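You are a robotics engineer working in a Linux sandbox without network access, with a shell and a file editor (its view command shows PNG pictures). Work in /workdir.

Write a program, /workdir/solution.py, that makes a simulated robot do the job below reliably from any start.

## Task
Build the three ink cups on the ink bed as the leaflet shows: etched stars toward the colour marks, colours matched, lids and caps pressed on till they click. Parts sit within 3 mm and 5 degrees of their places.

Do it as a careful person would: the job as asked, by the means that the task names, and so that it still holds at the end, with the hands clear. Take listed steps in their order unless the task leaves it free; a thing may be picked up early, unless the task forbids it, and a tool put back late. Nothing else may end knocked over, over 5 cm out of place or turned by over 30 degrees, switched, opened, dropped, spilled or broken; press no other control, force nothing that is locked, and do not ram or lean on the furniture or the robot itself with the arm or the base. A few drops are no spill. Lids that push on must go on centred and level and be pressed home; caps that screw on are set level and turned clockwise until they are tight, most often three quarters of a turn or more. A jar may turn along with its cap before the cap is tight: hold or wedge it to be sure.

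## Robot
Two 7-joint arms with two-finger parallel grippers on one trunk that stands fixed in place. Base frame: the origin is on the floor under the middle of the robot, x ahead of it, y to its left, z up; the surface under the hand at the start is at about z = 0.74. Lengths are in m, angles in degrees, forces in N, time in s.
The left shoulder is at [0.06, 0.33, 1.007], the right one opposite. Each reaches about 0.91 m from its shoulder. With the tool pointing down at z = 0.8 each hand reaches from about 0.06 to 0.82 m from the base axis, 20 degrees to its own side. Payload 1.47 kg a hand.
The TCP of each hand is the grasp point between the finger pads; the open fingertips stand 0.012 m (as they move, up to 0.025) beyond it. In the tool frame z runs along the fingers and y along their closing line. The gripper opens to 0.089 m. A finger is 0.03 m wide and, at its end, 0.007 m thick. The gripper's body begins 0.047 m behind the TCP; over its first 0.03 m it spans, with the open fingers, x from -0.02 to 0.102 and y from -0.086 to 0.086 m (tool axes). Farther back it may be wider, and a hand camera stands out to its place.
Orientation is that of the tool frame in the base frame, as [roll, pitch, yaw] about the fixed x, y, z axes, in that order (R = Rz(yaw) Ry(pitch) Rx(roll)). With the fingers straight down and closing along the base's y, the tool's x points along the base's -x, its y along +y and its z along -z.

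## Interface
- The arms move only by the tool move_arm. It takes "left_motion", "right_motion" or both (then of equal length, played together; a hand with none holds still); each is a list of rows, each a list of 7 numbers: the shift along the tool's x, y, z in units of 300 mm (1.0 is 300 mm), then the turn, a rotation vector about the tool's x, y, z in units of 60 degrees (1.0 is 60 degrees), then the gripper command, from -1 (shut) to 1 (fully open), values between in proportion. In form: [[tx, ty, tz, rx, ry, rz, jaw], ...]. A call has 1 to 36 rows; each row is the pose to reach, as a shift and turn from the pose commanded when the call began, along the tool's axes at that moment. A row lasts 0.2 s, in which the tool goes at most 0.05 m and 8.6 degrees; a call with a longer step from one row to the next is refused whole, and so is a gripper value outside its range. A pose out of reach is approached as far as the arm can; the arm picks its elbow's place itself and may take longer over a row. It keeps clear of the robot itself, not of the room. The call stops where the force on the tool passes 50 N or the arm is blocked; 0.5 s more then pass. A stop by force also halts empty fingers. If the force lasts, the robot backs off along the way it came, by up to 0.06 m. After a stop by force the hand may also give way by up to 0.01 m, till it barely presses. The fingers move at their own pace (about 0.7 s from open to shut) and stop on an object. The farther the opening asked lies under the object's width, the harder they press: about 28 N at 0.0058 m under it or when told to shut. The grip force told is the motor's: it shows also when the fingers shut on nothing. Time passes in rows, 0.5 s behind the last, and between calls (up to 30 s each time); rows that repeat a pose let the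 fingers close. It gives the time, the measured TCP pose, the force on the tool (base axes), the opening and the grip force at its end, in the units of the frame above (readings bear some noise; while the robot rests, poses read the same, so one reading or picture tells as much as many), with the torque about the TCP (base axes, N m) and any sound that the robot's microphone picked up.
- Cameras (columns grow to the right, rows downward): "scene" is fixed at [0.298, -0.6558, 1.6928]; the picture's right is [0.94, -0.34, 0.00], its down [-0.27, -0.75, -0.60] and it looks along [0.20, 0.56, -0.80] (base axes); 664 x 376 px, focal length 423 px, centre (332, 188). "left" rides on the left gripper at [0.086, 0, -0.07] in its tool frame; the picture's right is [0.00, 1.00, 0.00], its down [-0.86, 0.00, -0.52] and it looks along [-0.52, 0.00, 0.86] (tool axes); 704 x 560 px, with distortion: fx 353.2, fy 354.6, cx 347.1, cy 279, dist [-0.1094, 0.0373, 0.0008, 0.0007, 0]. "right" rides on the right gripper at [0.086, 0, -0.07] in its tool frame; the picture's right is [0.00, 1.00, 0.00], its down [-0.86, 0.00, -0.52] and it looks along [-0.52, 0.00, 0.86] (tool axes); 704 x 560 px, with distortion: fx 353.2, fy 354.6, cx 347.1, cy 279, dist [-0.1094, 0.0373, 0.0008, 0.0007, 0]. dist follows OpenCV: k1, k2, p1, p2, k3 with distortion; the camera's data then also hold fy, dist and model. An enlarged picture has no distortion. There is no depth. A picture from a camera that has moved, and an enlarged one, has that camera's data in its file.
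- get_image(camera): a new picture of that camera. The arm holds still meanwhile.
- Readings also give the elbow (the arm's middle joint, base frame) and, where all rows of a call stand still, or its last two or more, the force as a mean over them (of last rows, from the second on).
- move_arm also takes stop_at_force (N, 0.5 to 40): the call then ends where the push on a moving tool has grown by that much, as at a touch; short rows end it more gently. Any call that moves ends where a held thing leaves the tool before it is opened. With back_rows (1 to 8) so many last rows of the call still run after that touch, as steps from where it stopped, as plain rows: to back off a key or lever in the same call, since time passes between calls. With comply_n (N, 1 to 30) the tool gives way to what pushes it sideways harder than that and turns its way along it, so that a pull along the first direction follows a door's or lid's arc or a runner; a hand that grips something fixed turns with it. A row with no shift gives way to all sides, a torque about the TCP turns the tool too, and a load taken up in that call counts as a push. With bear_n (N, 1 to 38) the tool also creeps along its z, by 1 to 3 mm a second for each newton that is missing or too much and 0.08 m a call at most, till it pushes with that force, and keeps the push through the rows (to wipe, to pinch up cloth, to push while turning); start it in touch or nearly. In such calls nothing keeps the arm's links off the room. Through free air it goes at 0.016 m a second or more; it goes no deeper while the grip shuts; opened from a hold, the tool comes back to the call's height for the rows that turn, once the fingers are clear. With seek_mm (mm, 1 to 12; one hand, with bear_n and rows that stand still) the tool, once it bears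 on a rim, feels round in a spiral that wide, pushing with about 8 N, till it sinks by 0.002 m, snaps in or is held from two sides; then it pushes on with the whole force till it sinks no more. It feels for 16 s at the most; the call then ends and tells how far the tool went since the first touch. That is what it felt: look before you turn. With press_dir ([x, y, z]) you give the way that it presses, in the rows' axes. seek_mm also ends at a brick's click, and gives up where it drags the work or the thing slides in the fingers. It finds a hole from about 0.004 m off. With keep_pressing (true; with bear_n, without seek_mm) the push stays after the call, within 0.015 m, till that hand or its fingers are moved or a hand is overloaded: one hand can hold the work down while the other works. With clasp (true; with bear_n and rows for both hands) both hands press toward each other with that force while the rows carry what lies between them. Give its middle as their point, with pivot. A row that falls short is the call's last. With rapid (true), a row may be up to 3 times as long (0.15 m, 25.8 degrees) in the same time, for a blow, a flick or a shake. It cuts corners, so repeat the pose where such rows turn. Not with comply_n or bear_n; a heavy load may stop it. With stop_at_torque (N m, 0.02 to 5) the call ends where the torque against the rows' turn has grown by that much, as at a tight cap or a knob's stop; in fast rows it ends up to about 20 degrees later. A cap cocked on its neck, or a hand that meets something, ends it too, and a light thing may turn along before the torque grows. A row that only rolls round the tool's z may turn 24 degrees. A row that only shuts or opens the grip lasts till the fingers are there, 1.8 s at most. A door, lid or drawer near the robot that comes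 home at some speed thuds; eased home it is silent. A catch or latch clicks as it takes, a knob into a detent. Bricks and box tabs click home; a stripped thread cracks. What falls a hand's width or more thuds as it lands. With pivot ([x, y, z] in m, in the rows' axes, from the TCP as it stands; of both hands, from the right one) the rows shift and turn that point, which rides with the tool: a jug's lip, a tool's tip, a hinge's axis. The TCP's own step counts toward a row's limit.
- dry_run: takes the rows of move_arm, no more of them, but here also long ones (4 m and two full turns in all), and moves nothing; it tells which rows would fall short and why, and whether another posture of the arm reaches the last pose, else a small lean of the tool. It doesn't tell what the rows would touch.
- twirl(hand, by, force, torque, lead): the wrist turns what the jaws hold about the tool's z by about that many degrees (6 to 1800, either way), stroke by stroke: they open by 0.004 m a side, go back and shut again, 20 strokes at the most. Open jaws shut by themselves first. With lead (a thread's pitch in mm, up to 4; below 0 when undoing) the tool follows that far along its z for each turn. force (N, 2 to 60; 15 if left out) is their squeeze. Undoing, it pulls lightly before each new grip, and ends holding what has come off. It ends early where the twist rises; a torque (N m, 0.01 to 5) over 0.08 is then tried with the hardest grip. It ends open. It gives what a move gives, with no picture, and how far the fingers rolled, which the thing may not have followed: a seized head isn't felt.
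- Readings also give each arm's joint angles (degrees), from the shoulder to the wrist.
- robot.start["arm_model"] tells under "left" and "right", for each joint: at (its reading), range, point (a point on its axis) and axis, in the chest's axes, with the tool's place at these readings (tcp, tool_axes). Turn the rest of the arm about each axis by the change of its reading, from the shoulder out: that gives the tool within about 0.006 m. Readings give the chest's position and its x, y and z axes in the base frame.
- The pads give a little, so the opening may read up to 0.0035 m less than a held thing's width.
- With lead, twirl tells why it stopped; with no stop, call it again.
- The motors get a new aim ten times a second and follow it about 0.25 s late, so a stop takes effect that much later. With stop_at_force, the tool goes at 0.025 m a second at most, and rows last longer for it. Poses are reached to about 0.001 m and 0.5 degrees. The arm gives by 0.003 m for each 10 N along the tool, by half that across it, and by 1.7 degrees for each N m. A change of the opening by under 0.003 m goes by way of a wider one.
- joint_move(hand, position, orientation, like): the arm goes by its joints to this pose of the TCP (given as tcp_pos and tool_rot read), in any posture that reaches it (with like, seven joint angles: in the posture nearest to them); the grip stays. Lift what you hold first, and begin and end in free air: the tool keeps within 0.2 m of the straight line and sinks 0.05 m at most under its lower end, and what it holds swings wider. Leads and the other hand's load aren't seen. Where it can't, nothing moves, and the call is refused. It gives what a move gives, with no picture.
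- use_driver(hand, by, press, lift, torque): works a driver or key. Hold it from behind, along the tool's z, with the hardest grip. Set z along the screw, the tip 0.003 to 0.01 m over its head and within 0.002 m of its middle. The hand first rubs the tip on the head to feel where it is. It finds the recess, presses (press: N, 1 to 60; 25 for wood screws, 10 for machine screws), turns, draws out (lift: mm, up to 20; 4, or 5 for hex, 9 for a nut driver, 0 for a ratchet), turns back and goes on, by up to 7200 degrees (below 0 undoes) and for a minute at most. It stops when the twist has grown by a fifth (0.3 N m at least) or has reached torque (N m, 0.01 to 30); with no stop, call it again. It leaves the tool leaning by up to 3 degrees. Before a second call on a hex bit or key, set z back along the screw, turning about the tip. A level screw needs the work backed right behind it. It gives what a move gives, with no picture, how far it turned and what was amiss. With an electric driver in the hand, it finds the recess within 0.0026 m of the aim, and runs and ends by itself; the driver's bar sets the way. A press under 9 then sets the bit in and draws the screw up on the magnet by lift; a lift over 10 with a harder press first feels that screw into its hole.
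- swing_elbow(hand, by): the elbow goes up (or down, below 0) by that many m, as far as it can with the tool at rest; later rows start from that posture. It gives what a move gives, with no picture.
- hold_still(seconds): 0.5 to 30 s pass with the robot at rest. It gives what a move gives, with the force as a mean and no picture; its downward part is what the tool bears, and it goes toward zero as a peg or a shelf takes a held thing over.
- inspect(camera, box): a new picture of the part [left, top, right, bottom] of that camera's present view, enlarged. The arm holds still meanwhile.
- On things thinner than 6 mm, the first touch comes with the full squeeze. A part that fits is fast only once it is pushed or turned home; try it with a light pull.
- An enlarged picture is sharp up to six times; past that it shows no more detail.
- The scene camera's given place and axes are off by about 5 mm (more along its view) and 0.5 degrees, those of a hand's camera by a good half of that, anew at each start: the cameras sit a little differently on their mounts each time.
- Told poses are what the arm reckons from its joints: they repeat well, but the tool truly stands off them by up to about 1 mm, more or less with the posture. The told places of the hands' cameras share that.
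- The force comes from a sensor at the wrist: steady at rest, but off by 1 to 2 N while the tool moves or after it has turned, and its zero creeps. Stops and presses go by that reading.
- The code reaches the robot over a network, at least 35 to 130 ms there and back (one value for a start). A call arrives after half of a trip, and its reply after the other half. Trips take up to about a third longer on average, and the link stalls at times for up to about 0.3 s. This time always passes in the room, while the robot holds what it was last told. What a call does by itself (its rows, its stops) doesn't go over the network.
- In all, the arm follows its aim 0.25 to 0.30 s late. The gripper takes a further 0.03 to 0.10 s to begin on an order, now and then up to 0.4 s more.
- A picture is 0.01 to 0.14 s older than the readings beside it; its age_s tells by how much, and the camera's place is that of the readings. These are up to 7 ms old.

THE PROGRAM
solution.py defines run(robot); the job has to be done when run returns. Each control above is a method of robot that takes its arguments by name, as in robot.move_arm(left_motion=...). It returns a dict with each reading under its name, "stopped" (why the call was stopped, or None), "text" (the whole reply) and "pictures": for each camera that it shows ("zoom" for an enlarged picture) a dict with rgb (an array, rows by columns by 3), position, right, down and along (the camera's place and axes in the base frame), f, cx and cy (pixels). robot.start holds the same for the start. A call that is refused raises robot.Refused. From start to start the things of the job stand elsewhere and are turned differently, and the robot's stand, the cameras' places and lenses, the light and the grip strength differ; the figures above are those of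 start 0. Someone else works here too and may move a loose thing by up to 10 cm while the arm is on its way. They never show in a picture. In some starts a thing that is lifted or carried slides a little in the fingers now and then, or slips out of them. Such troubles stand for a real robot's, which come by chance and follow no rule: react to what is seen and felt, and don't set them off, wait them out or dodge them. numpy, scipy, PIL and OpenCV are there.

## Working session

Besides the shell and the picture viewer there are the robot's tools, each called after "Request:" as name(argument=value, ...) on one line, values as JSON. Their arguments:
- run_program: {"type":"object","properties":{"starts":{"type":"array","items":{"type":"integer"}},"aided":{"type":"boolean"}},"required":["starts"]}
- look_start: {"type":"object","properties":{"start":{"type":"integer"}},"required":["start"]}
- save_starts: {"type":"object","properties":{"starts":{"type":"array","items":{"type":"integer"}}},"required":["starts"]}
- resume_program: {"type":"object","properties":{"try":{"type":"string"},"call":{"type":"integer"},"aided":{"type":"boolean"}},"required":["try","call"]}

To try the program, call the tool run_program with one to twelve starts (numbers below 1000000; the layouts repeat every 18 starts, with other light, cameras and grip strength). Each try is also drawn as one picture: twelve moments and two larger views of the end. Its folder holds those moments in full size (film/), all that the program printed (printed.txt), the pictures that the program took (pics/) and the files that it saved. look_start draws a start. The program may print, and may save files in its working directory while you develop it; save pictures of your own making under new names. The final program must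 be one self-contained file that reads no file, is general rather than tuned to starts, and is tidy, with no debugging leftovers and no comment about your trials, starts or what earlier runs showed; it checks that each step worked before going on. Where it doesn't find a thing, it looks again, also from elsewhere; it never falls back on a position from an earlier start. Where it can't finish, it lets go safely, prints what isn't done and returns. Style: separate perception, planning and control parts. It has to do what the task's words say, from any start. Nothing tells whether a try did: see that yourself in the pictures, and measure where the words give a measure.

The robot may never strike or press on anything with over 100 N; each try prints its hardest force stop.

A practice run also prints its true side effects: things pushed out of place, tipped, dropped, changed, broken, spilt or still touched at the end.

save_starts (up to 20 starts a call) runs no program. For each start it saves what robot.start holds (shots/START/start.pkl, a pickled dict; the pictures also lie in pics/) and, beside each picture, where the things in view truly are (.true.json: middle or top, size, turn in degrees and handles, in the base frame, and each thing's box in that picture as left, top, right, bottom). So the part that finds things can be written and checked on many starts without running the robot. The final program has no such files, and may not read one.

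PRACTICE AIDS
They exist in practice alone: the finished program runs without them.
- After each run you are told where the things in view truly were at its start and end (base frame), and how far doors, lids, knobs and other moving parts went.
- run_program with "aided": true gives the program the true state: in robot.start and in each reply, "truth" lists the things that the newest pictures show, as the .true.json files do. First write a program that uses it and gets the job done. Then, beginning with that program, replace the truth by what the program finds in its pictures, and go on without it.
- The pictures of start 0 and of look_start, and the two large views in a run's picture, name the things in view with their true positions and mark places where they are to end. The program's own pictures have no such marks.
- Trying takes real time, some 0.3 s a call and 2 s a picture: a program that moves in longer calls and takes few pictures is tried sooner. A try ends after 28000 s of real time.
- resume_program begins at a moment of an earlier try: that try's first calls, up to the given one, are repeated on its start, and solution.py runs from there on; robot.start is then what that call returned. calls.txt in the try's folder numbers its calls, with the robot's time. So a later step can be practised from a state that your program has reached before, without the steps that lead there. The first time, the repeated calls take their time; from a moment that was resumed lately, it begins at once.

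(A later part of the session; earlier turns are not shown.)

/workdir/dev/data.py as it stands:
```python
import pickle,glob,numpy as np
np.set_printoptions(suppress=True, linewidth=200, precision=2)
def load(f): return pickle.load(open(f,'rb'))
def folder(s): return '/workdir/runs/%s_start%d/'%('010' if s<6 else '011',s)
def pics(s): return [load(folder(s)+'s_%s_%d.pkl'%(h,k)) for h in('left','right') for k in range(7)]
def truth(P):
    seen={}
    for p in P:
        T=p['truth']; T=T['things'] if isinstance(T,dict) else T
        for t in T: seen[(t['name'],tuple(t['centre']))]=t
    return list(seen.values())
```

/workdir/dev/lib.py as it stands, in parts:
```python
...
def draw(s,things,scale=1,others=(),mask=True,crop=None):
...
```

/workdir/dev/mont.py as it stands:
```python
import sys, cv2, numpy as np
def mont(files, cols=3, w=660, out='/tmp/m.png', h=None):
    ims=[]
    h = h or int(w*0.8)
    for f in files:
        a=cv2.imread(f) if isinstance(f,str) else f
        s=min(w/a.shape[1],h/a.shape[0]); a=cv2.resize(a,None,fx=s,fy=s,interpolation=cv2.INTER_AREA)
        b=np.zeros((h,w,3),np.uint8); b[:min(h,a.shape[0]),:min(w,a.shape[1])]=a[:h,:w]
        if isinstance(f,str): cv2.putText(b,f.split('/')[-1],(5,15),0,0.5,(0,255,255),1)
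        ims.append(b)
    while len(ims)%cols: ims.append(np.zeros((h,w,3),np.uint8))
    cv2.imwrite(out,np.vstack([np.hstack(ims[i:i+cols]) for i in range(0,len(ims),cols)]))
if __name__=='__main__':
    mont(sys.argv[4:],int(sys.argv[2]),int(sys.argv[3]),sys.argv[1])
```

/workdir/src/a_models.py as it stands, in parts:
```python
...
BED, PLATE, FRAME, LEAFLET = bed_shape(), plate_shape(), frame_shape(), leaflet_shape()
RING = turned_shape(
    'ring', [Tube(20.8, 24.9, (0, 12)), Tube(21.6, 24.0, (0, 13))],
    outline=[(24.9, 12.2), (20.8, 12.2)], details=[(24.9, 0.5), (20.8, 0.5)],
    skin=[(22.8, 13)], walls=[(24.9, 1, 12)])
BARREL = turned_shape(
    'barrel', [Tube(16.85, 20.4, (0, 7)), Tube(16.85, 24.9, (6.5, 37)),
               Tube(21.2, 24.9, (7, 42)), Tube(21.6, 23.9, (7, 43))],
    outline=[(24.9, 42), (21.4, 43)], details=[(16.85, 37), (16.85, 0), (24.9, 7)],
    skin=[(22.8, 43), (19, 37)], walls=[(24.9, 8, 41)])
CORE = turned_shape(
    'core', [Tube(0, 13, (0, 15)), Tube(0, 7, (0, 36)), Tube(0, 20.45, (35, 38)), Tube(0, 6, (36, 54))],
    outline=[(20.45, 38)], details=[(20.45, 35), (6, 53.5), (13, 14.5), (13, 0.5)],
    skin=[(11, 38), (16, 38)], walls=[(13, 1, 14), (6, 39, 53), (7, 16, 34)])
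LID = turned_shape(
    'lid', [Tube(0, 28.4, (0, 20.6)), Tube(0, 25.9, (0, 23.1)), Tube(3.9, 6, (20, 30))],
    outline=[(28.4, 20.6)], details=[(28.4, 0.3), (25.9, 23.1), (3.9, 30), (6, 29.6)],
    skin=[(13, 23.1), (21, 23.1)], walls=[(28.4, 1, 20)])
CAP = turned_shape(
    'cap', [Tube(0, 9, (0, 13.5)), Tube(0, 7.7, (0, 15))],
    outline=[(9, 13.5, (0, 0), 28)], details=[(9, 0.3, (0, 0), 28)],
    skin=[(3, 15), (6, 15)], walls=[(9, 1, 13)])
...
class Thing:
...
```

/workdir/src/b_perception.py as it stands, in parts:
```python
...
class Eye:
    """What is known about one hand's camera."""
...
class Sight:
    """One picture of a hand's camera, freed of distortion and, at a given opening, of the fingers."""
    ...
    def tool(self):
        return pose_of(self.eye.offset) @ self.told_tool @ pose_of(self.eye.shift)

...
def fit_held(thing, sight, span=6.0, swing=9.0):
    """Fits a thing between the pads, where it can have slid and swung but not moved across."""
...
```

```bash
cd /workdir && sed -n 1,175p runs/013_start4/log.txt | cut -c1-260
```

```text
   5.4    3s c1     l 24  [ 349.5  429.1 1000.2   -0.    10.2   -0.1] dev [-0.4  0.2  0.2] w88.8 F [-0.8  0.6  0.5] q [-13 -43  -7 150  -1  63 -18] dt5.4  
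  10.8    6s c2     r 24  [ 349.3 -429.2 1000.3    0.2   10.     0.1] dev [-0.8 -0.1  0.3] w88.8 F [-0.4 -0.1  0.7] q [ 12 -48 -26 149 -19  67  -2] dt5.4  
  12.4    8s c3     l 5  [383.6 419.8 955.8  -0.2  30.9   0.2] dev [ 0.5 -0.2  0.1] w88.8 F [-0.8  0.6  0.6] q [-10 -49 -11 169   3  30 -22] dt1.6  
  12.4    9s c4     picture 1
  14.9   11s c5     l 9  [382.8 129.2 955.7   0.2  30.8   0.1] dev [-0.3 -0.8 -0. ] w88.8 F [-0.2  0.7  0.4] q [  1 -41  40 159  11  30  31] dt2.5  
  14.9   12s c6     picture 2
  16.9   14s c7     l 6  [563.5 130.5 956.    0.2  30.8   0. ] dev [0.4 0.5 0.3] w88.8 F [-0.8  0.5  0.4] q [-38  -1  62 130 -27  24  46] dt2.0  
  16.9   15s c8     picture 3
  19.0   17s c9     l 6  [743.4 130.  955.5   0.1  30.9   0. ] dev [ 0.3  0.  -0.2] w88.8 F [-0.4  0.5  0.7] q [-18  40  49  87 -57  45  51] dt2.1  
  19.0   18s c10     picture 4
  21.6   20s c11     l 9  [743.5 420.3 956.1  -0.1  31.   -0.2] dev [0.4 0.3 0.4] w88.8 F [-0.6  0.1  0.9] q [-54  39  57  96 -46  35  19] dt2.6  
  21.6   21s c12     picture 5
  23.5   23s c13     l 6  [563.  420.8 954.7   0.   31.   -0. ] dev [-0.1  0.8 -1. ] w88.8 F [-1.   0.3  1. ] q [-117   24  105  137  -39   22   16] dt1.9  
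  23.5   25s c14     picture 6
  25.6   26s c15     l 7  [349.5 428.8 999.3   0.   10.4   0.2] dev [-0.4 -0.1 -0.7] w88.8 F [-0.6  0.1  0.2] q [-149   58  141  148  -34   74   12] dt2.1  
  27.8   28s c16     r 5  [ 383.  -420.7  955.5   -0.2   30.7   -0.3] dev [-0.1 -0.7 -0.2] w88.8 F [-0.6  0.   0.4] q [  6 -54 -31 168 -27  34  -1] dt2.2  
  27.8   29s c17     picture 7
  31.1   31s c18     r 9  [ 383.2 -130.4  956.2    0.1   31.2    0.1] dev [ 0.1 -0.4  0.5] w88.8 F [-0.5  0.1  0.5] q [ 21 -34  18 159 -17  30  51] dt3.3  
  31.1   33s c19     picture 8
  33.0   34s c20     r 6  [ 563.6 -130.7  955.6    0.    31.1    0. ] dev [ 0.5 -0.7 -0.1] w88.8 F [-0.6 -0.1  0.3] q [  6  -1  17 130 -30  24  48] dt1.9  
  33.0   35s c21     picture 9
  35.6   37s c22     r 6  [ 743.1 -129.5  956.5    0.    31.    -0. ] dev [0.  0.5 0.8] w88.8 F [-0.3 -0.2  0.3] q [  6  30  14  90 -29  34  37] dt2.6  
  35.6   38s c23     picture 10
  38.9   41s c24     r 9  [ 742.6 -420.3  955.5    0.    31.    -0. ] dev [-0.5 -0.3 -0.2] w88.8 F [-0.3  0.   0.6] q [-27  26  21  99  -9  26  -3] dt3.3  
  38.9   43s c25     picture 11
  40.8   44s c26     r 6  [ 562.9 -420.   955.7    0.    31.1    0. ] dev [-0.2  0.  -0. ] w88.8 F [-0.2 -0.2  0.7] q [-39  -8  29 139  26  19 -32] dt1.9  
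  40.8   45s c27     picture 12
  42.9   47s c28     r 7  [ 349.6 -428.8  999.4   -0.1   10.2    0.1] dev [-0.5  0.3 -0.6] w88.8 F [-0.4 -0.1  0.5] q [-42 -45  17 149  18  66 -36] dt2.1  
  50.6   57s c29     l 14  [659.3 -31.6 895.6  59.9   8.    0.1] dev [-0.7 -0.3  0.2] w88.8 F [-0.9  0.4  0.5] q [-135  -60  150   41   18   82   86] dt7.7  
  50.6   58s c30     picture 13
  53.9   60s c31     l 12  [668.9 -54.5 896.  -20.1   8.   -0.1] dev [ 0.5 -0.3  0.6] w88.8 F [-0.6  0.6  0.5] q [-133  -54  150   54   24   68    3] dt3.3  
  53.9   62s c32     picture 14
  57.2   64s c33     l 13  [ 650.2  -49.7  897.1 -100.    15.1    0. ] dev [-0.2 -0.3  0.4] w88.8 F [-0.3  0.6  0.4] q [-136  -52  150   58   40   74  -86] dt3.3  
  57.2   66s c34     picture 15
  61.0   68s c35     l 15  [349.6 428.9 999.5  -0.1  10.3   0.1] dev [-0.3 -0.  -0.5] w88.8 F [-0.9  0.4  0.7] q [-152   56  143  148  -32   73   10] dt3.8  
  62.7   69s c36     r 5  [ 413.1 -547.3  956.3    0.1   30.9   -0.1] dev [0.  0.4 0.6] w88.8 F [-0.4 -0.1  0.7] q [-36 -24  -1 151  35  32 -64] dt1.7  
  62.7   71s c37     picture 16
  65.2   73s c38     r 8  [ 683.7 -548.3  954.2    0.1   30.8   -0.1] dev [ 0.6 -0.6 -1.5] w88.8 F [-0.3 -0.2  0.8] q [-28  20   8 104  18  28 -35] dt2.5  
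  65.2   74s c39     picture 17
  68.4   77s c40     r 12  [ 661.  -164.1  895.3  -60.     7.8   -0.2] dev [ 0.7 -0.  -0.1] w88.8 F [-0.4 -0.2  0.7] q [22 32 -6 85 -5 61 80] dt3.2  
  68.4   78s c41     picture 18
  71.5   80s c42     r 12  [ 668.8 -141.5  895.6   19.8    7.7   -0.2] dev [ 0.2 -0.2  0.2] w88.8 F [-0.3 -0.2  0.8] q [ 8 31 11 90 -7 53  2] dt3.1  
  71.5   82s c43     picture 19
  74.8   84s c44     r 13  [ 650.9 -146.   896.7   99.9   15.    -0.1] dev [0.3 0.  0. ] w88.8 F [-0.1  0.1  0.4] q [-11  36  31  86  -3  61 -84] dt3.3  
  74.8   86s c45     picture 20
  78.5   88s c46     r 15  [ 350.1 -429.2  999.9    0.    10.2    0.2] dev [-0.  -0.1 -0.1] w88.8 F [-0.2  0.   0.7] q [-42 -44  16 149  18  66 -36] dt3.7  
  78.5  103s c46   stock {'plate': 3, 'frame': 1, 'ring': 3, 'barrel': 3, 'core': 3, 'lid': 3, 'cap': 3, 'leaflet': 1} []
  78.5  103s c46 bed [650.5 -99.4 754.9   0.    0.    0.1] ['red', 'blue', 'yellow'] [('bed', [651.0, -99.0], 0.65), ('frame', [785.0, -166.0], 0.8), ('ring', [608.0, 261.0], 0.8), ('cap', [753.0, -372.0], 0.79), ('cap', [486.0, -481.0], 0.78), ('cap', [570.0,
  78.5  103s c46 left mount [-1.6 -2.   6.3  0.   0.3 -0.3] shift [-0.7  0.4  0.8] offset [0.2 0.1 0. ]
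  78.5  103s c46 right mount [-1.9  1.9  4.4 -0.2  0.1 -0.1] shift [-1.2  0.6  0.6] offset [-0.2 -0.1 -0. ]
  78.5  103s c46 STEP the plate of the right cup
  78.5  103s c46   take plate [386.7 150.4 738.9] right cost 1.3 pick [386.7 150.4 763.   23.8   0.    0. ] put [ 650.6 -187.4  779.     0.1   -0.     0. ] 
  98.2  116s c47     r 23  [387.  150.7 847.5  23.7  -0.1   0. ] dev [ 0.2  0.3 -0.5] w68.0 F [-0.2  0.   0.8] q [-77 -49 117  95  47  67   4] dt19.7  
  98.2  117s c48     picture 21
  98.2  117s c48   seen plate [386.7 150.4 738.9] 0.60 -0.2 [0.4 0.5]
 100.5  119s c49     r 6  [387.6 150.2 781.9  23.7  -0.1   0. ] dev [ 0.4 -0.7 -0.6] w68.0 F [ 0.  -0.2  0.9] q [-79 -54 122  97  52  61   2] dt2.3  
 101.9  120s c50     r 4 {'stop_at_force': 5.0} [387.2 150.9 763.4  23.6  -0.1   0. ] dev [-0.  -0.   0.4] w68.0 F [-0.1 -0.3  0.1] q [-80 -55 124  97  53  58   1] dt1.4  
 103.5  122s c51     r 1  [387.1 151.3 763.3  23.6  -0.    0. ] dev [-0.1  0.4  0.3] w56.0 F [ 0.5  0.7 -0.3] q [-80 -55 124  97  53  58   1] dt1.6  
 107.4  127s c52     r 16  [ 650.4 -187.4  863.8   -0.1    0.1   -0.1] dev [-0.2 -0.1 -0.2] w56.0 F [-0.2  0.3 -4.5] q [-122  -53  115   87   49   72  -13] dt3.9  
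 107.4  128s c53     picture 22
 107.4  128s c53   held plate True 0.76 [-2.4  0.   0.8  0.  -0.2 -0.1]
 107.4  128s c53   seen bed [650.5 -99.4 754.9] 0.80 -0.1 [-0.1 -0.1]
 107.4  128s c53   insert [ 652.8 -187.4  780.1   -0.1    0.2   -0. ]
 109.4  131s c54     r 6  [ 652.2 -187.7  791.9   -0.1    0.1   -0.1] dev [-0.6 -0.4 -0.2] w56.0 F [-0.1  0.1 -4.5] q [-124  -58  120   88   54   66  -16] dt2.0  
 110.7  133s c55     r 3 {'stop_at_force': 4.0} [ 652.5 -187.1  783.4   -0.1    0.1    0. ] dev [-0.3  0.2  6.3] w56.0 F [ 0.4 -0.1 -4. ] q [-124  -59  120   88   55   65  -16] dt1.3 STOP 
 119.5  143s c56     r 3 {'bear_n': 8, 'seek_mm': 4} [ 650.4 -189.3  779.1   -0.    -0.8    0.3] dev [-2.3 -1.9 -4.3] w56.0 F [ 0.8  0.7 -0.8] q [-124  -60  120   88   55   66  -16] dt8.8 STOP ['the right tool went since the first touch: [-0.0028, -0.002, -0.0
 119.5  143s c56   INSERTED plate True off [-2.4 -2.  -1.   0.  -1.   0.3] lean 0 dt 12.1
 120.5  145s c57     r 1  [ 650.3 -189.3  779.    -0.    -0.8    0.3] dev [-0.1  0.  -0.1] w67.6 F [-0.2 -0.1  0. ] q [-124  -60  120   88   55   66  -16] dt1.0  
 121.9  146s c58     r 4  [ 649.7 -189.7  863.7   -0.    -0.7    0.3] dev [-0.6 -0.4 -0.3] w67.6 F [ 0.1 -0.2  0.1] q [-123  -54  115   86   50   74  -14] dt1.4  
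 121.9  147s c59     picture 23
 121.9  147s c59   seen plate [ 650.5 -187.4  754.9] 0.63 0.5 [-0.7  0.2]
 121.9  147s c59 STEP the plate of the middle cup
 121.9  147s c59   take plate [604.3 379.2 738.9] left cost 2.0 pick [601.2 378.9 765.3   6.2  10.    0. ] put [647.4 -99.4 781.3   0.1  10.    0. ] 
 125.9  150s c60     r 16  [ 349.7 -428.1 1000.     0.    10.3    0. ] dev [-0.4  1.  -0. ] w67.6 F [ 0.1  0.2 -0.3] q [-65 -52  33 148  34  74 -50] dt4.0  
 129.3  154s c61     l 14  [601.  378.8 850.6   6.3  10.2   0.1] dev [-0.2 -0.1  0.4] w68.0 F [-0.5  0.4  0.6] q [-136  -26  128  118   32   39  -21] dt3.4  
 129.3  155s c62     picture 24
 129.3  155s c62   seen plate [604.3 379.2 738.9] 0.58 0.3 [0.4 0.6]
 131.2  157s c63     l 6  [601.8 379.8 784.8   6.3  10.2   0.1] dev [0.2 0.4 0.1] w68.0 F [-0.3  0.8  0.6] q [-142  -33  136  119   42   32  -28] dt1.9  
 132.6  158s c64     l 4 {'stop_at_force': 5.0} [602.3 380.  765.3   6.3  10.2   0.1] dev [0.7 0.6 0.1] w68.0 F [-0.2  0.1 -0.2] q [-145  -35  140  118   44   30  -29] dt1.4  
 134.4  160s c65     l 1  [602.3 379.7 765.6   6.5  10.3  -0. ] dev [0.7 0.3 0.4] w56.0 F [1.7 0.9 0. ] q [-145  -35  139  118   44   30  -29] dt1.8  
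 136.4  162s c66     l 18  [607.2 311.  866.5   5.3  10.3  -0.1] dev [-29.6 410.4   0.3] w0.0 F [-1.3 -3.  -0.3] q [-128  -25  127  117   29   40  -12] dt2.0 STOP ['stopped in row 8 (left hand): the held thing left the tool; the commanded pose is now the measu
 136.4  162s c66 PRINT the plate of the middle cup: the part slipped out of the fingers
 138.4  163s c67     l 7  [590.7 317.8 937.5  -1.3  25.    0.2] dev [-0.2  6.3  0.2] w88.8 F [ 0.   0.1 -0.1] q [-103    1  105  132   -3   23    2] dt2.0  
 138.4  163s c67 PRINT the plate of the middle cup: the hand fell short of its goal
 139.6  164s c68     l 3  [590.9 311.6 937.4  -1.8  25.    0.2] dev [0.  0.1 0.1] w88.8 F [ 0.  -0.1 -0.4] q [-103    1  105  132   -3   23    3] dt1.2  
 139.6  165s c69     picture 25
 139.6  166s c69   stock {'plate': 1} [('plate', [606.0, 381.0], 0.74)]
 139.6  166s c69   take plate [606.3 381.3 738.9] left cost 2.0 pick [603.1 380.9 765.3   6.2  10.   -0. ] put [647.4 -99.4 781.3   0.1  10.    0. ] 
 142.5  168s c70     l 8  [603.1 380.6 849.6   6.   10.    0.1] dev [-0.  -0.4 -0.6] w68.0 F [ 0.2  0.1 -0.1] q [-134  -28  126  118   35   40  -23] dt2.9  
 142.5  169s c71     picture 26
 142.5  169s c71   seen plate [606.3 381.3 738.9] 0.64 0.4 [-0.5  0.5]
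 144.6  171s c72     l 6  [602.8 381.1 784.1   6.5  10.1   0.1] dev [ 0.2 -0.4 -0.6] w68.0 F [ 0.3  0.1 -0.1] q [-140  -35  134  118   45   34  -30] dt2.1  
 146.0  172s c73     l 4 {'stop_at_force': 5.0} [603.1 381.3 765.8   6.5  10.1   0.1] dev [ 0.5 -0.2  0.6] w68.0 F [-0.1  0.1 -0.1] q [-142  -37  136  118   48   32  -32] dt1.4  
 147.5  174s c74     l 1  [602.9 381.3 765.7   6.5  10.   -0.4] dev [ 0.3 -0.2  0.5] w56.0 F [-0.3  0.3  0.1] q [-142  -37  136  118   48   32  -32] dt1.5  
 151.8  180s c75     l 18  [635.8 -99.2 866.9   0.   10.3  -0.3] dev [-1.   0.2  0.7] w56.0 F [-0.3  0.  -4.1] q [-119  -58  136   59   34   65   24] dt4.3  
 151.8  181s c76     picture 27
 151.8  181s c76   held plate True 0.75 [-1.3  0.1  0.7  0.  -0.1  0.1]
 151.8  181s c76   seen bed [650.5 -99.4 754.9] 0.82 0.0 [ 0.2 -0.1]
 151.8  181s c76   insert [648.9 -99.4 782.7   0.1  10.1  -0. ]
 153.8  183s c77     l 6  [ 648.7 -100.2  796.2   -0.1   10.    -0.3] dev [-0.2 -0.8  1.6] w56.0 F [ 0.   0.  -4.3] q [-122  -66  140   56   35   60   24] dt2.0  
 155.3  185s c78     l 4 {'stop_at_force': 4.0} [648.8 -99.7 785.7   0.   10.   -0.3] dev [-0.1 -0.3  6.1] w56.0 F [ 0.  -0.1 -3.9] q [-122  -67  140   56   36   59   24] dt1.5 STOP 
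 161.8  194s c79     l 3 {'bear_n': 8, 'seek_mm': 4} [ 647.1 -100.2  781.2   -0.     9.8   -0.1] dev [-1.8 -0.6 -4.5] w56.0 F [ 2.6 -0.9 -1.5] q [-122  -67  139   56   36   60   24] dt6.5 STOP ['the left tool went since the first touch: [-0.0022, 0.0, -0.0027]
 161.8  194s c79   INSERTED plate True off [-1.8 -0.8 -1.4 -0.1 -0.3 -0.1] lean 10 dt 10.0
 163.2  195s c80     l 1  [ 647.1 -100.2  781.2   -0.     9.7   -0.1] dev [0. 0. 0.] w67.6 F [ 0.   0.1 -0.2] q [-122  -67  139   56   36   60   24] dt1.4  
 164.6  196s c81     l 4  [647.  -99.8 866.5  -0.    9.8  -0.1] dev [-0.1  0.4  0.3] w67.6 F [ 0.1  0.  -0.4] q [-122  -62  136   52   35   69   25] dt1.4  
 164.6  198s c82     picture 28
 164.6  198s c82   seen plate [650.7 -99.5 754.9] 0.64 -0.3 [-0.2 -0.3]
 164.6  198s c82 STEP the plate of the left cup
 164.6  198s c82   take plate [369.3 308.1 738.9] left cost 2.0 pick [369.3 308.1 763.   11.1   0.    0. ] put [650.4 -11.4 779.    0.1  -0.    0. ] 
 168.7  200s c83     l 16  [369.1 307.8 849.   11.2   0.1   0.1] dev [-0.2 -0.3  1.1] w67.6 F [-0.1  0.1 -0.3] q [-42 -29  49 157  30  47  -7] dt4.1  
 168.7  201s c84     picture 29
 168.7  202s c84   seen plate [369.3 308.1 738.9] 0.51 0.2 [0.8 0.8]
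 170.6  203s c85     l 6  [370.  308.6 782.9  11.2   0.1   0.1] dev [-0.1 -0.3  0.5] w67.6 F [ 0.2  0.  -0.3] q [-50 -13  59 160  23  28  -1] dt1.9  
 172.0  204s c86     l 4 {'stop_at_force': 5.0} [369.4 308.4 762.8  11.2   0.1   0.1] dev [-0.7 -0.5 -0.1] w67.6 F [ 0.1 -0.1  0.2] q [-57  -6  64 161  13  22   6] dt1.4  
 173.5  205s c87     l 1  [369.4 308.5 762.9  11.2   0.3   0.1] dev [-0.7 -0.4 -0. ] w56.0 F [-1.9  0.4  3.1] q [-57  -6  64 162  13  21   6] dt1.5  
 178.2  210s c88     l 16  [650.9 -11.3 865.    0.4  -0.    0.1] dev [0.5 0.1 1.1] w56.0 F [ 0.   0.2 -4.2] q [  8  58  44  58 -37  77  46] dt4.7  
 178.2  211s c89     picture 30
 178.2  211s c89   held plate True 0.75 [-1.9  0.   0.2 -0.  -0.  -0. ]
 178.2  211s c89   seen bed [650.5 -99.4 754.9] 0.78 -0.0 [0.1 0.2]
 178.2  211s c89   insert [651.8 -11.1 779.1  -0.    0.    0. ]
 180.2  214s c90     l 6  [651.7 -10.6 791.2  -0.1  -0.1   0.1] dev [-0.   0.5  0.1] w56.0 F [ 0.   0.2 -4.3] q [  7  63  44  62 -41  69  47] dt2.0  
 181.6  215s c91     l 4 {'stop_at_force': 4.0} [651.9 -11.7 782.8  -0.1   0.1   0. ] dev [ 0.2 -0.6  6.7] w56.0 F [-0.3 -0.3 -3. ] q [  7  64  43  62 -41  68  47] dt1.4 STOP 
 193.2  226s c92     l 3 {'bear_n': 8, 'seek_mm': 4} [650.5 -11.5 778.5  -0.3  -0.2  -0.3] dev [-1.2 -0.5 -4.3] w56.0 F [ 0.4 -0.6  0. ] q [  7  63  42  63 -40  67  47] dt11.6 STOP ['the left tool went since the first touch: [-0.0015, 0.0001, -0.0039]', 'stopp
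 193.2  226s c92   INSERTED plate True off [-1.2 -0.4 -0.6 -0.3 -0.2 -0.3] lean 0 dt 15.0
 195.4  228s c93     l 1  [650.5 -11.7 777.5  -0.4  -0.2  -0.3] dev [ 0.  -0.2 -1. ] w67.6 F [-0.1  0.   0. ] q [  7  64  42  63 -40  67  47] dt2.2  
 196.8  230s c94     l 4  [650.6 -11.4 861.8  -0.4  -0.1  -0.3] dev [ 0.1  0.3 -0.7] w67.6 F [-0.3 -0.1  0.2] q [  8  57  43  59 -36  76  44] dt1.4  
 196.8  231s c95     picture 31
 196.8  231s c95   seen plate [650.6 -11.1 754.9] 0.66 0.2 [-0.   0.2]
 196.8  231s c95 STEP the frame
 196.8  231s c95   take frame [ 785.4 -165.9  738.9] right cost 2.3 pick [ 812.9 -163.8  772.4   94.3    0.   -18. ] put [706.8 -99.3 800.4  90.1   0.    0. ] 
 201.7  234s c96     l 20  [ 351.9  429.3 1000.9   -0.1   10.     0. ] dev [2.  0.4 0.9] w67.6 F [-0.2  0.   0.2] q [-41 -44  16 148  17  66 -35] dt4.9  
 206.9  238s c97     r 23  [ 812.8 -164.   857.8   94.2   -0.1  -18.1] dev [-0.1 -0.1  0.4] w16.4 F [ 0.3 -0.1 -0.3] q [-148  -64  140   52   38   56  -95] dt5.2  
 206.9  239s c98     picture 32
 206.9  239s c98   seen frame [ 785.4 -165.9  738.9] 0.86 -0.0 [-0.  -0.5]
 208.8  241s c99     r 5  [ 813.2 -164.6  799.8   94.2   -0.1  -18.1] dev [ 0.4 -0.3  0.4] w16.4 F [ 0.1  0.  -0.1] q [-148  -68  141   54   41   51  -96] dt1.9  
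 210.7  242s c100     r 6 {'stop_at_force': 5.0} [ 813.1 -164.1  772.6   94.2    0.   -18.2] dev [0.3 0.2 0.2] w16.4 F [-0.2  0.2  0. ] q [-148  -71  142   53   42   49  -97] dt1.9  
 212.0  243s c101     r 1  [ 812.9 -164.3  773.2   94.2   -0.1  -17.9] dev [0.1 0.  0.8] w7.6 F [1.1 0.2 0.9] q [-149  -71  142   53   42   49  -97] dt1.3  
 214.5  246s c102     r 9  [706.8 -99.2 886.1  90.1  -0.   -0.2] dev [-0.1  0.1  0.7] w4.8 F [-0.1  0.  -2.2] q [-140  -57  138   54   35   79  -84] dt2.5  
 214.5  247s c103     picture 33
 214.5  247s c103   held frame True 0.78 [-1.2  0.2 -1.   0.   0.1 -0.1]
 214.5  247s c103   seen bed [650.5 -99.4 754.9] 0.30 -0.1 [3.4 0.2]
 214.5  247s c103 PRINT the frame: the bed was not seen in its place
 218.7  251s c104     r 10  [469.7 -34.  858.9  60.   -0.1   0.2] dev [0.2 1.  0.8] w4.8 F [ 0.1  0.1 -1.8] q [-90 -26 121 116  28  53 -44] dt4.2  
 218.7  253s c105     picture 34
 218.7  253s c105   held frame True 0.65 [-0.1 -0.2  0.  -0.  -0.   0. ]
 220.8  255s c106     r 6  [469.4 -35.1 786.9  60.   -0.2   0.2] dev [-0.3 -0.1 -0.3] w4.8 F [-0.2 -0.2 -1.7] q [-97 -34 130 118  37  46 -50] dt2.1  
 222.5  256s c107     r 4 {'stop_at_force': 4.0} [470.1 -35.3 773.6  60.   -0.1   0.3] dev [ 0.4 -0.3  4.4] w4.8 F [ 0.   0.3 -2.1] q [-98 -36 131 118  39  44 -51] dt1.7 STOP 
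 223.5  257s c108     r 1  [470.3 -35.2 773.7  60.   -0.1   0.2] dev [ 0.6 -0.2  0.1] w16.8 F [-0.1  0.3 -0.3] q [-98 -36 131 118  39  44 -51] dt1.0  
 223.5  257s c108   take frame [440.2 -19.6 738.9] right cost 1.3 pick [466.1 -34.4 771.5  60.1   0.  -12. ] put [706.8 -99.3 798.9  90.1   0.    0. ] 
 224.9  258s c109     r 4  [470.4 -35.1 858.1  60.   -0.1   0.2] dev [ 0.1  0.1 -0.6] w16.8 F [ 0.1 -0.1 -0.3] q [-90 -27 121 116  29  54 -45] dt1.4  
 226.5  259s c110     r 5  [466.4 -34.1 856.3  59.9  -0.1 -12.1] dev [ 0.3  0.3 -0.2] w16.8 F [-0.1  0.1  0.1] q [-78 -28 114 122  20  43 -34] dt1.6  
 226.5  260s c111     picture 35
 226.5  261s c111   seen frame [440.2 -19.6 738.9] 0.78 0.0 [0.5 2. ]
 228.3  262s c112     r 5  [466.1 -32.4 798.6  59.9  -0.2 -12. ] dev [-0.6  0.   0.1] w16.8 F [ 0.1  0.2 -0.1] q [-85 -34 123 123  28  36 -38] dt1.8  
 230.1  263s c113     r 6 {'stop_at_force': 5.0} [466.5 -32.4 770.9  59.9  -0.2 -12. ] dev [-0.2  0.  -0.6] w16.8 F [0.  0.  0.3] q [-88 -37 128 123  31  33 -40] dt1.8  
 231.1  263s c114     r 1  [466.6 -32.3 772.3  59.9  -0.2 -11.8] dev [-0.1  0.1  0.8] w6.8 F [ 0.4 -0.6  1.3] q [-88 -37 128 123  31  34 -40] dt1.0  
 234.2  267s c115     r 12  [707.1 -99.5 883.3  90.2   0.2  -0.1] dev [ 0.2 -0.2 -0.6] w4.8 F [ 0.3  0.  -2.2] q [-141  -57  139   54   34   79  -84] dt3.1  
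 234.2  268s c116     picture 36
 234.2  268s c116   held frame True 0.76 [-1.7  0.2 -0.6  0.   0.2 -0. ]
 234.2  268s c116   seen bed [650.5 -99.4 754.9] 0.26 -0.2 [ 3.4 -0.3]
 234.2  268s c116 PRINT the frame: the bed was not seen in its place
 237.6  272s c117     r 10  [470.    5.3 858.   59.9  -0.3  -0.1] dev [ 0.1 -0.1  0.8] w4.8 F [ 0.3  0.  -1.8] q [-93 -30 126 110  29  55 -40] dt3.4  
 237.6  273s c118     picture 37
 237.6  273s c118   held frame True 0.73 [-0.  -0.1 -0.1 -0.   0.1 -0. ]
 239.7  275s c119     r 6  [470.    5.7 785.9  60.   -0.3  -0.1] dev [ 0.   0.3 -0.1] w4.8 F [ 0.1  0.  -1.6] q [-98 -37 133 112  36  47 -44] dt2.1  
 241.3  277s c120     r 4 {'stop_at_force': 4.0} [470.3   6.7 772.6  60.   -0.2  -0.1] dev [0.3 1.3 4.6] w4.8 F [-0.2  0.  -1.8] q [-99 -38 134 112  38  46 -46] dt1.6 STOP 
 242.3  277s c121     r 1  [470.1   5.7 772.7  60.   -0.2  -0.1] dev [0.1 0.2 0.1] w16.8 F [-0.1  0.1  0.1] q [-99 -38 134 112  38  46 -46] dt1.0  
 242.3  277s c121   take frame [440.4  21.9 738.9] right cost 0.9 pick [468.    6.  770.3  60.   -0.   -6. ] put [706.8 -99.3 797.4  90.1   0.    0. ] 
 243.7  278s c122     r 4  [470.1   5.5 857.7  60.   -0.2  -0.1] dev [ 0.  -0.2  0. ] w16.8 F [-0.5  0.1 -0.1] q [-92 -30 126 110  30  55 -41] dt1.4  
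 245.1  279s c123     r 4  [468.5   6.4 854.8  60.1   0.1  -6. ] dev [ 0.5  0.4 -0.6] w16.8 F [-0.1  0.2 -0.3] q [-87 -30 124 113  25  50 -36] dt1.4  
 245.1  281s c124     picture 38
 245.1  281s c124   seen frame [440.4  21.9 738.9] 0.86 0.1 [0.3 1.6]
 246.9  282s c125     r 5  [467.8   7.  797.2  60.1   0.1  -6. ] dev [-0.5 -0.7 -0.2] w16.8 F [ 0.  -0.1 -0.1] q [-92 -36 129 115  32  43 -40] dt1.8  
 248.7  283s c126     r 6 {'stop_at_force': 5.0} [468.6   8.1 770.7  60.1   0.1  -6. ] dev [0.3 0.4 0.3] w16.8 F [-0.1 -0.2 -0.2] q [-94 -39 132 114  35  41 -41] dt1.8  
 249.7  284s c127     r 1  [468.5   8.  771.2  60.1   0.1  -5.7] dev [0.2 0.3 0.8] w6.0 F [-0.5 -0.4  1.4] q [-94 -39 132 114  35  41 -42] dt1.0  
```

View /workdir/runs/013_start4/film.png

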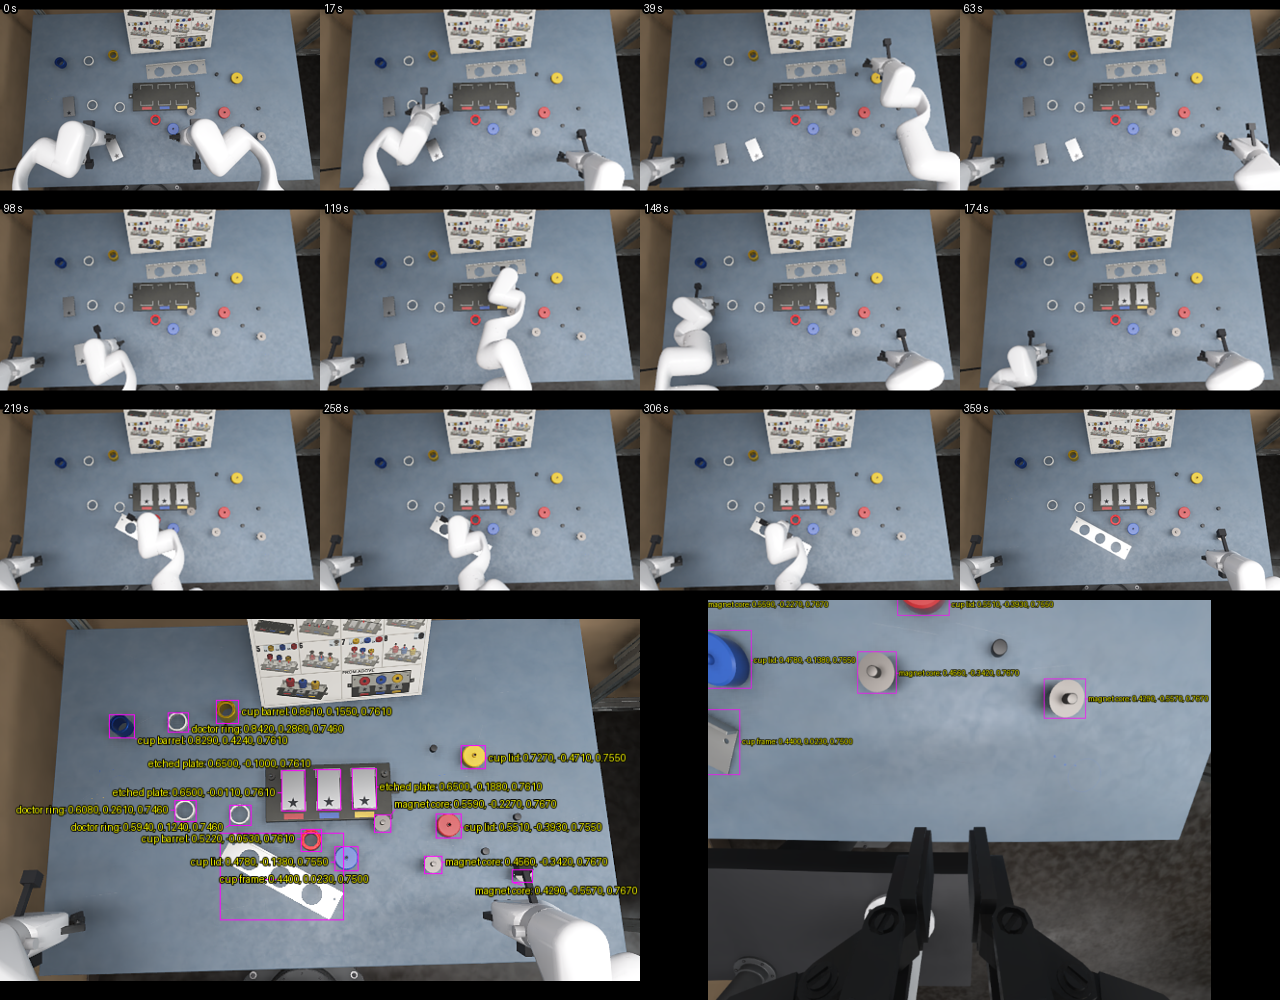

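```bash
cd /workdir && cat dev/lib.py && cat dev/show.py | head -40; ls runs/013_start4 | head -20; grep -c . runs/013_start4/log.txt
```

```text
import sys,glob; sys.path.insert(0,'/workdir/dev')
for _f in sorted(glob.glob('/workdir/src/[a-y]_*.py')): exec(compile(open(_f).read(),_f,'exec'),globals())
from data import *
from mont import mont
import time
def eye_of(p):
    h=p['hand']; r=p['rep']; T=pose_of(np.array(r[h+'_tcp_pos'])*1000,Rotation.from_euler('xyz',r[h+'_tool_rot'],degrees=True).as_matrix())
    return Eye(inverse(T)@camera_pose(p))
def sights_of(P,eyes=None):
    eyes={} if eyes is None else eyes
    for h in {p['hand'] for p in P}-set(eyes):
        Q=[p for p in P if p['hand']==h]; eyes[h]=eye_of(Q[0]); eyes[h].adjust(Q)
    return [Sight(p,eyes[p['hand']],p['rep'][p['hand']+'_grip_width']*1000) for p in P],eyes
def draw(s,things,scale=1,others=(),mask=True,crop=None):
    im=cv2.resize(np.clip(s.image,0,255).astype(np.uint8)[:,:,::-1],None,fx=scale,fy=scale,interpolation=cv2.INTER_CUBIC)
    if mask: cv2.drawContours(im,cv2.findContours(cv2.resize(s.clear,None,fx=scale,fy=scale,interpolation=0),cv2.RETR_LIST,cv2.CHAIN_APPROX_SIMPLE)[0],-1,(255,0,255),1)
    U=[]
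    for t in things:
        tr=Trace(s,t,others)
        if not len(tr.edges): continue
        u=(tr.lay(t.pose)[1]+0.5)*scale-0.5; w=tr.match(t.pose,0.4)[3]; U.append(u)
        for a,b in zip(u,w): cv2.circle(im,tuple(int(x*16) for x in a),14,(0,255,0) if b>0.3 else (0,0,255),-1,cv2.LINE_AA,4)
        if crop is None: cv2.putText(im,'%s %.2f'%(t,t.score),tuple(int(x) for x in u.min(0)),0,0.45,(0,255,255),1)
    if crop is not None and U:
        U=np.vstack(U); a=np.maximum(U.min(0)-crop,0).astype(int); b=(U.max(0)+crop).astype(int); im=im[a[1]:b[1],a[0]:b[0]].copy()
        cv2.putText(im,'%.2f'%things[0].score,(2,14),0,0.5,(0,255,255),1)
    return im
import sys,pickle,cv2,glob
sys.path.insert(0,'/workdir/dev')
from mont import mont
ims=[]
for f in sys.argv[3:]:
    a=pickle.load(open(f,'rb'))['rgb'][:,:,::-1].copy(); cv2.putText(a,'/'.join(f.split('/')[-2:]),(5,20),0,0.7,(0,255,255),2); ims.append(a)
mont(ims,int(sys.argv[1]),int(sys.argv[2]),'/tmp/m.png')
calls.txt
film
film.png
log.txt
p001.pkl
p002.pkl
p003.pkl
p004.pkl
p005.pkl
p006.pkl
p007.pkl
p008.pkl
p009.pkl
p010.pkl
p011.pkl
p012.pkl
p013.pkl
p014.pkl
p015.pkl
p016.pkl
285
```

```bash
cd /workdir && cat >> dev/lib.py <<'EOF'

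import pickle
SH={s.name:s for s in (BED,PLATE,FRAME,LEAFLET,RING,BARREL,CORE,LID,CAP)}
def rundir(r):
    return r if '/' in str(r) else sorted(glob.glob('/workdir/runs/%s*'%r))[0]
def P(run,n):
    """sight, load thing, world things, raw of a logged picture"""
    d=pickle.load(open('%s/p%03d.pkl'%(rundir(run),n),'rb')); d['rgb']=cv2.imdecode(d['rgb'],1)
    e=Eye(d['eye']['told_mount']); e.__dict__.update(d['eye'])
    s=Sight(d,e,d['width'])
    things=[Thing(SH[t[0]],t[1],t[2],1.0,t[3],t[4]) for t in d['things'] or []]
    load=d['load'] and Thing(SH[d['load'][0]],s.tool@d['load'][1])
    return s,load,things,d
EOF
cat > dev/v.py <<'EOF'
# v.py run n1 n2 ... : draws the logged pictures with the models
from lib import *
ims=[]
sc=float(sys.argv[2])
for n in sys.argv[3:]:
    s,load,things,d=P(sys.argv[1],int(n))
    if load: fit_held(load,s)
    all_=[t for t in things if not t.lost]+([load] if load else [])
    im=draw(s,all_,sc,all_); cv2.putText(im,n,(5,20),0,0.7,(0,255,255),2); ims.append(im)
mont(ims,2 if len(ims)>1 else 1,ims[0].shape[1],'/tmp/m.png')
EOF
cat dev/mont.py; cd dev; python3 v.py 013 1.3 22 33
```

```text
import sys, cv2, numpy as np
def mont(files, cols=3, w=660, out='/tmp/m.png', h=None):
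    ims=[]
    h = h or int(w*0.8)
    for f in files:
        a=cv2.imread(f) if isinstance(f,str) else f
        s=min(w/a.shape[1],h/a.shape[0]); a=cv2.resize(a,None,fx=s,fy=s,interpolation=cv2.INTER_AREA)
        b=np.zeros((h,w,3),np.uint8); b[:min(h,a.shape[0]),:min(w,a.shape[1])]=a[:h,:w]
        if isinstance(f,str): cv2.putText(b,f.split('/')[-1],(5,15),0,0.5,(0,255,255),1)
        ims.append(b)
    while len(ims)%cols: ims.append(np.zeros((h,w,3),np.uint8))
    cv2.imwrite(out,np.vstack([np.hstack(ims[i:i+cols]) for i in range(0,len(ims),cols)]))
if __name__=='__main__':
    mont(sys.argv[4:],int(sys.argv[2]),int(sys.argv[3]),sys.argv[1])
```

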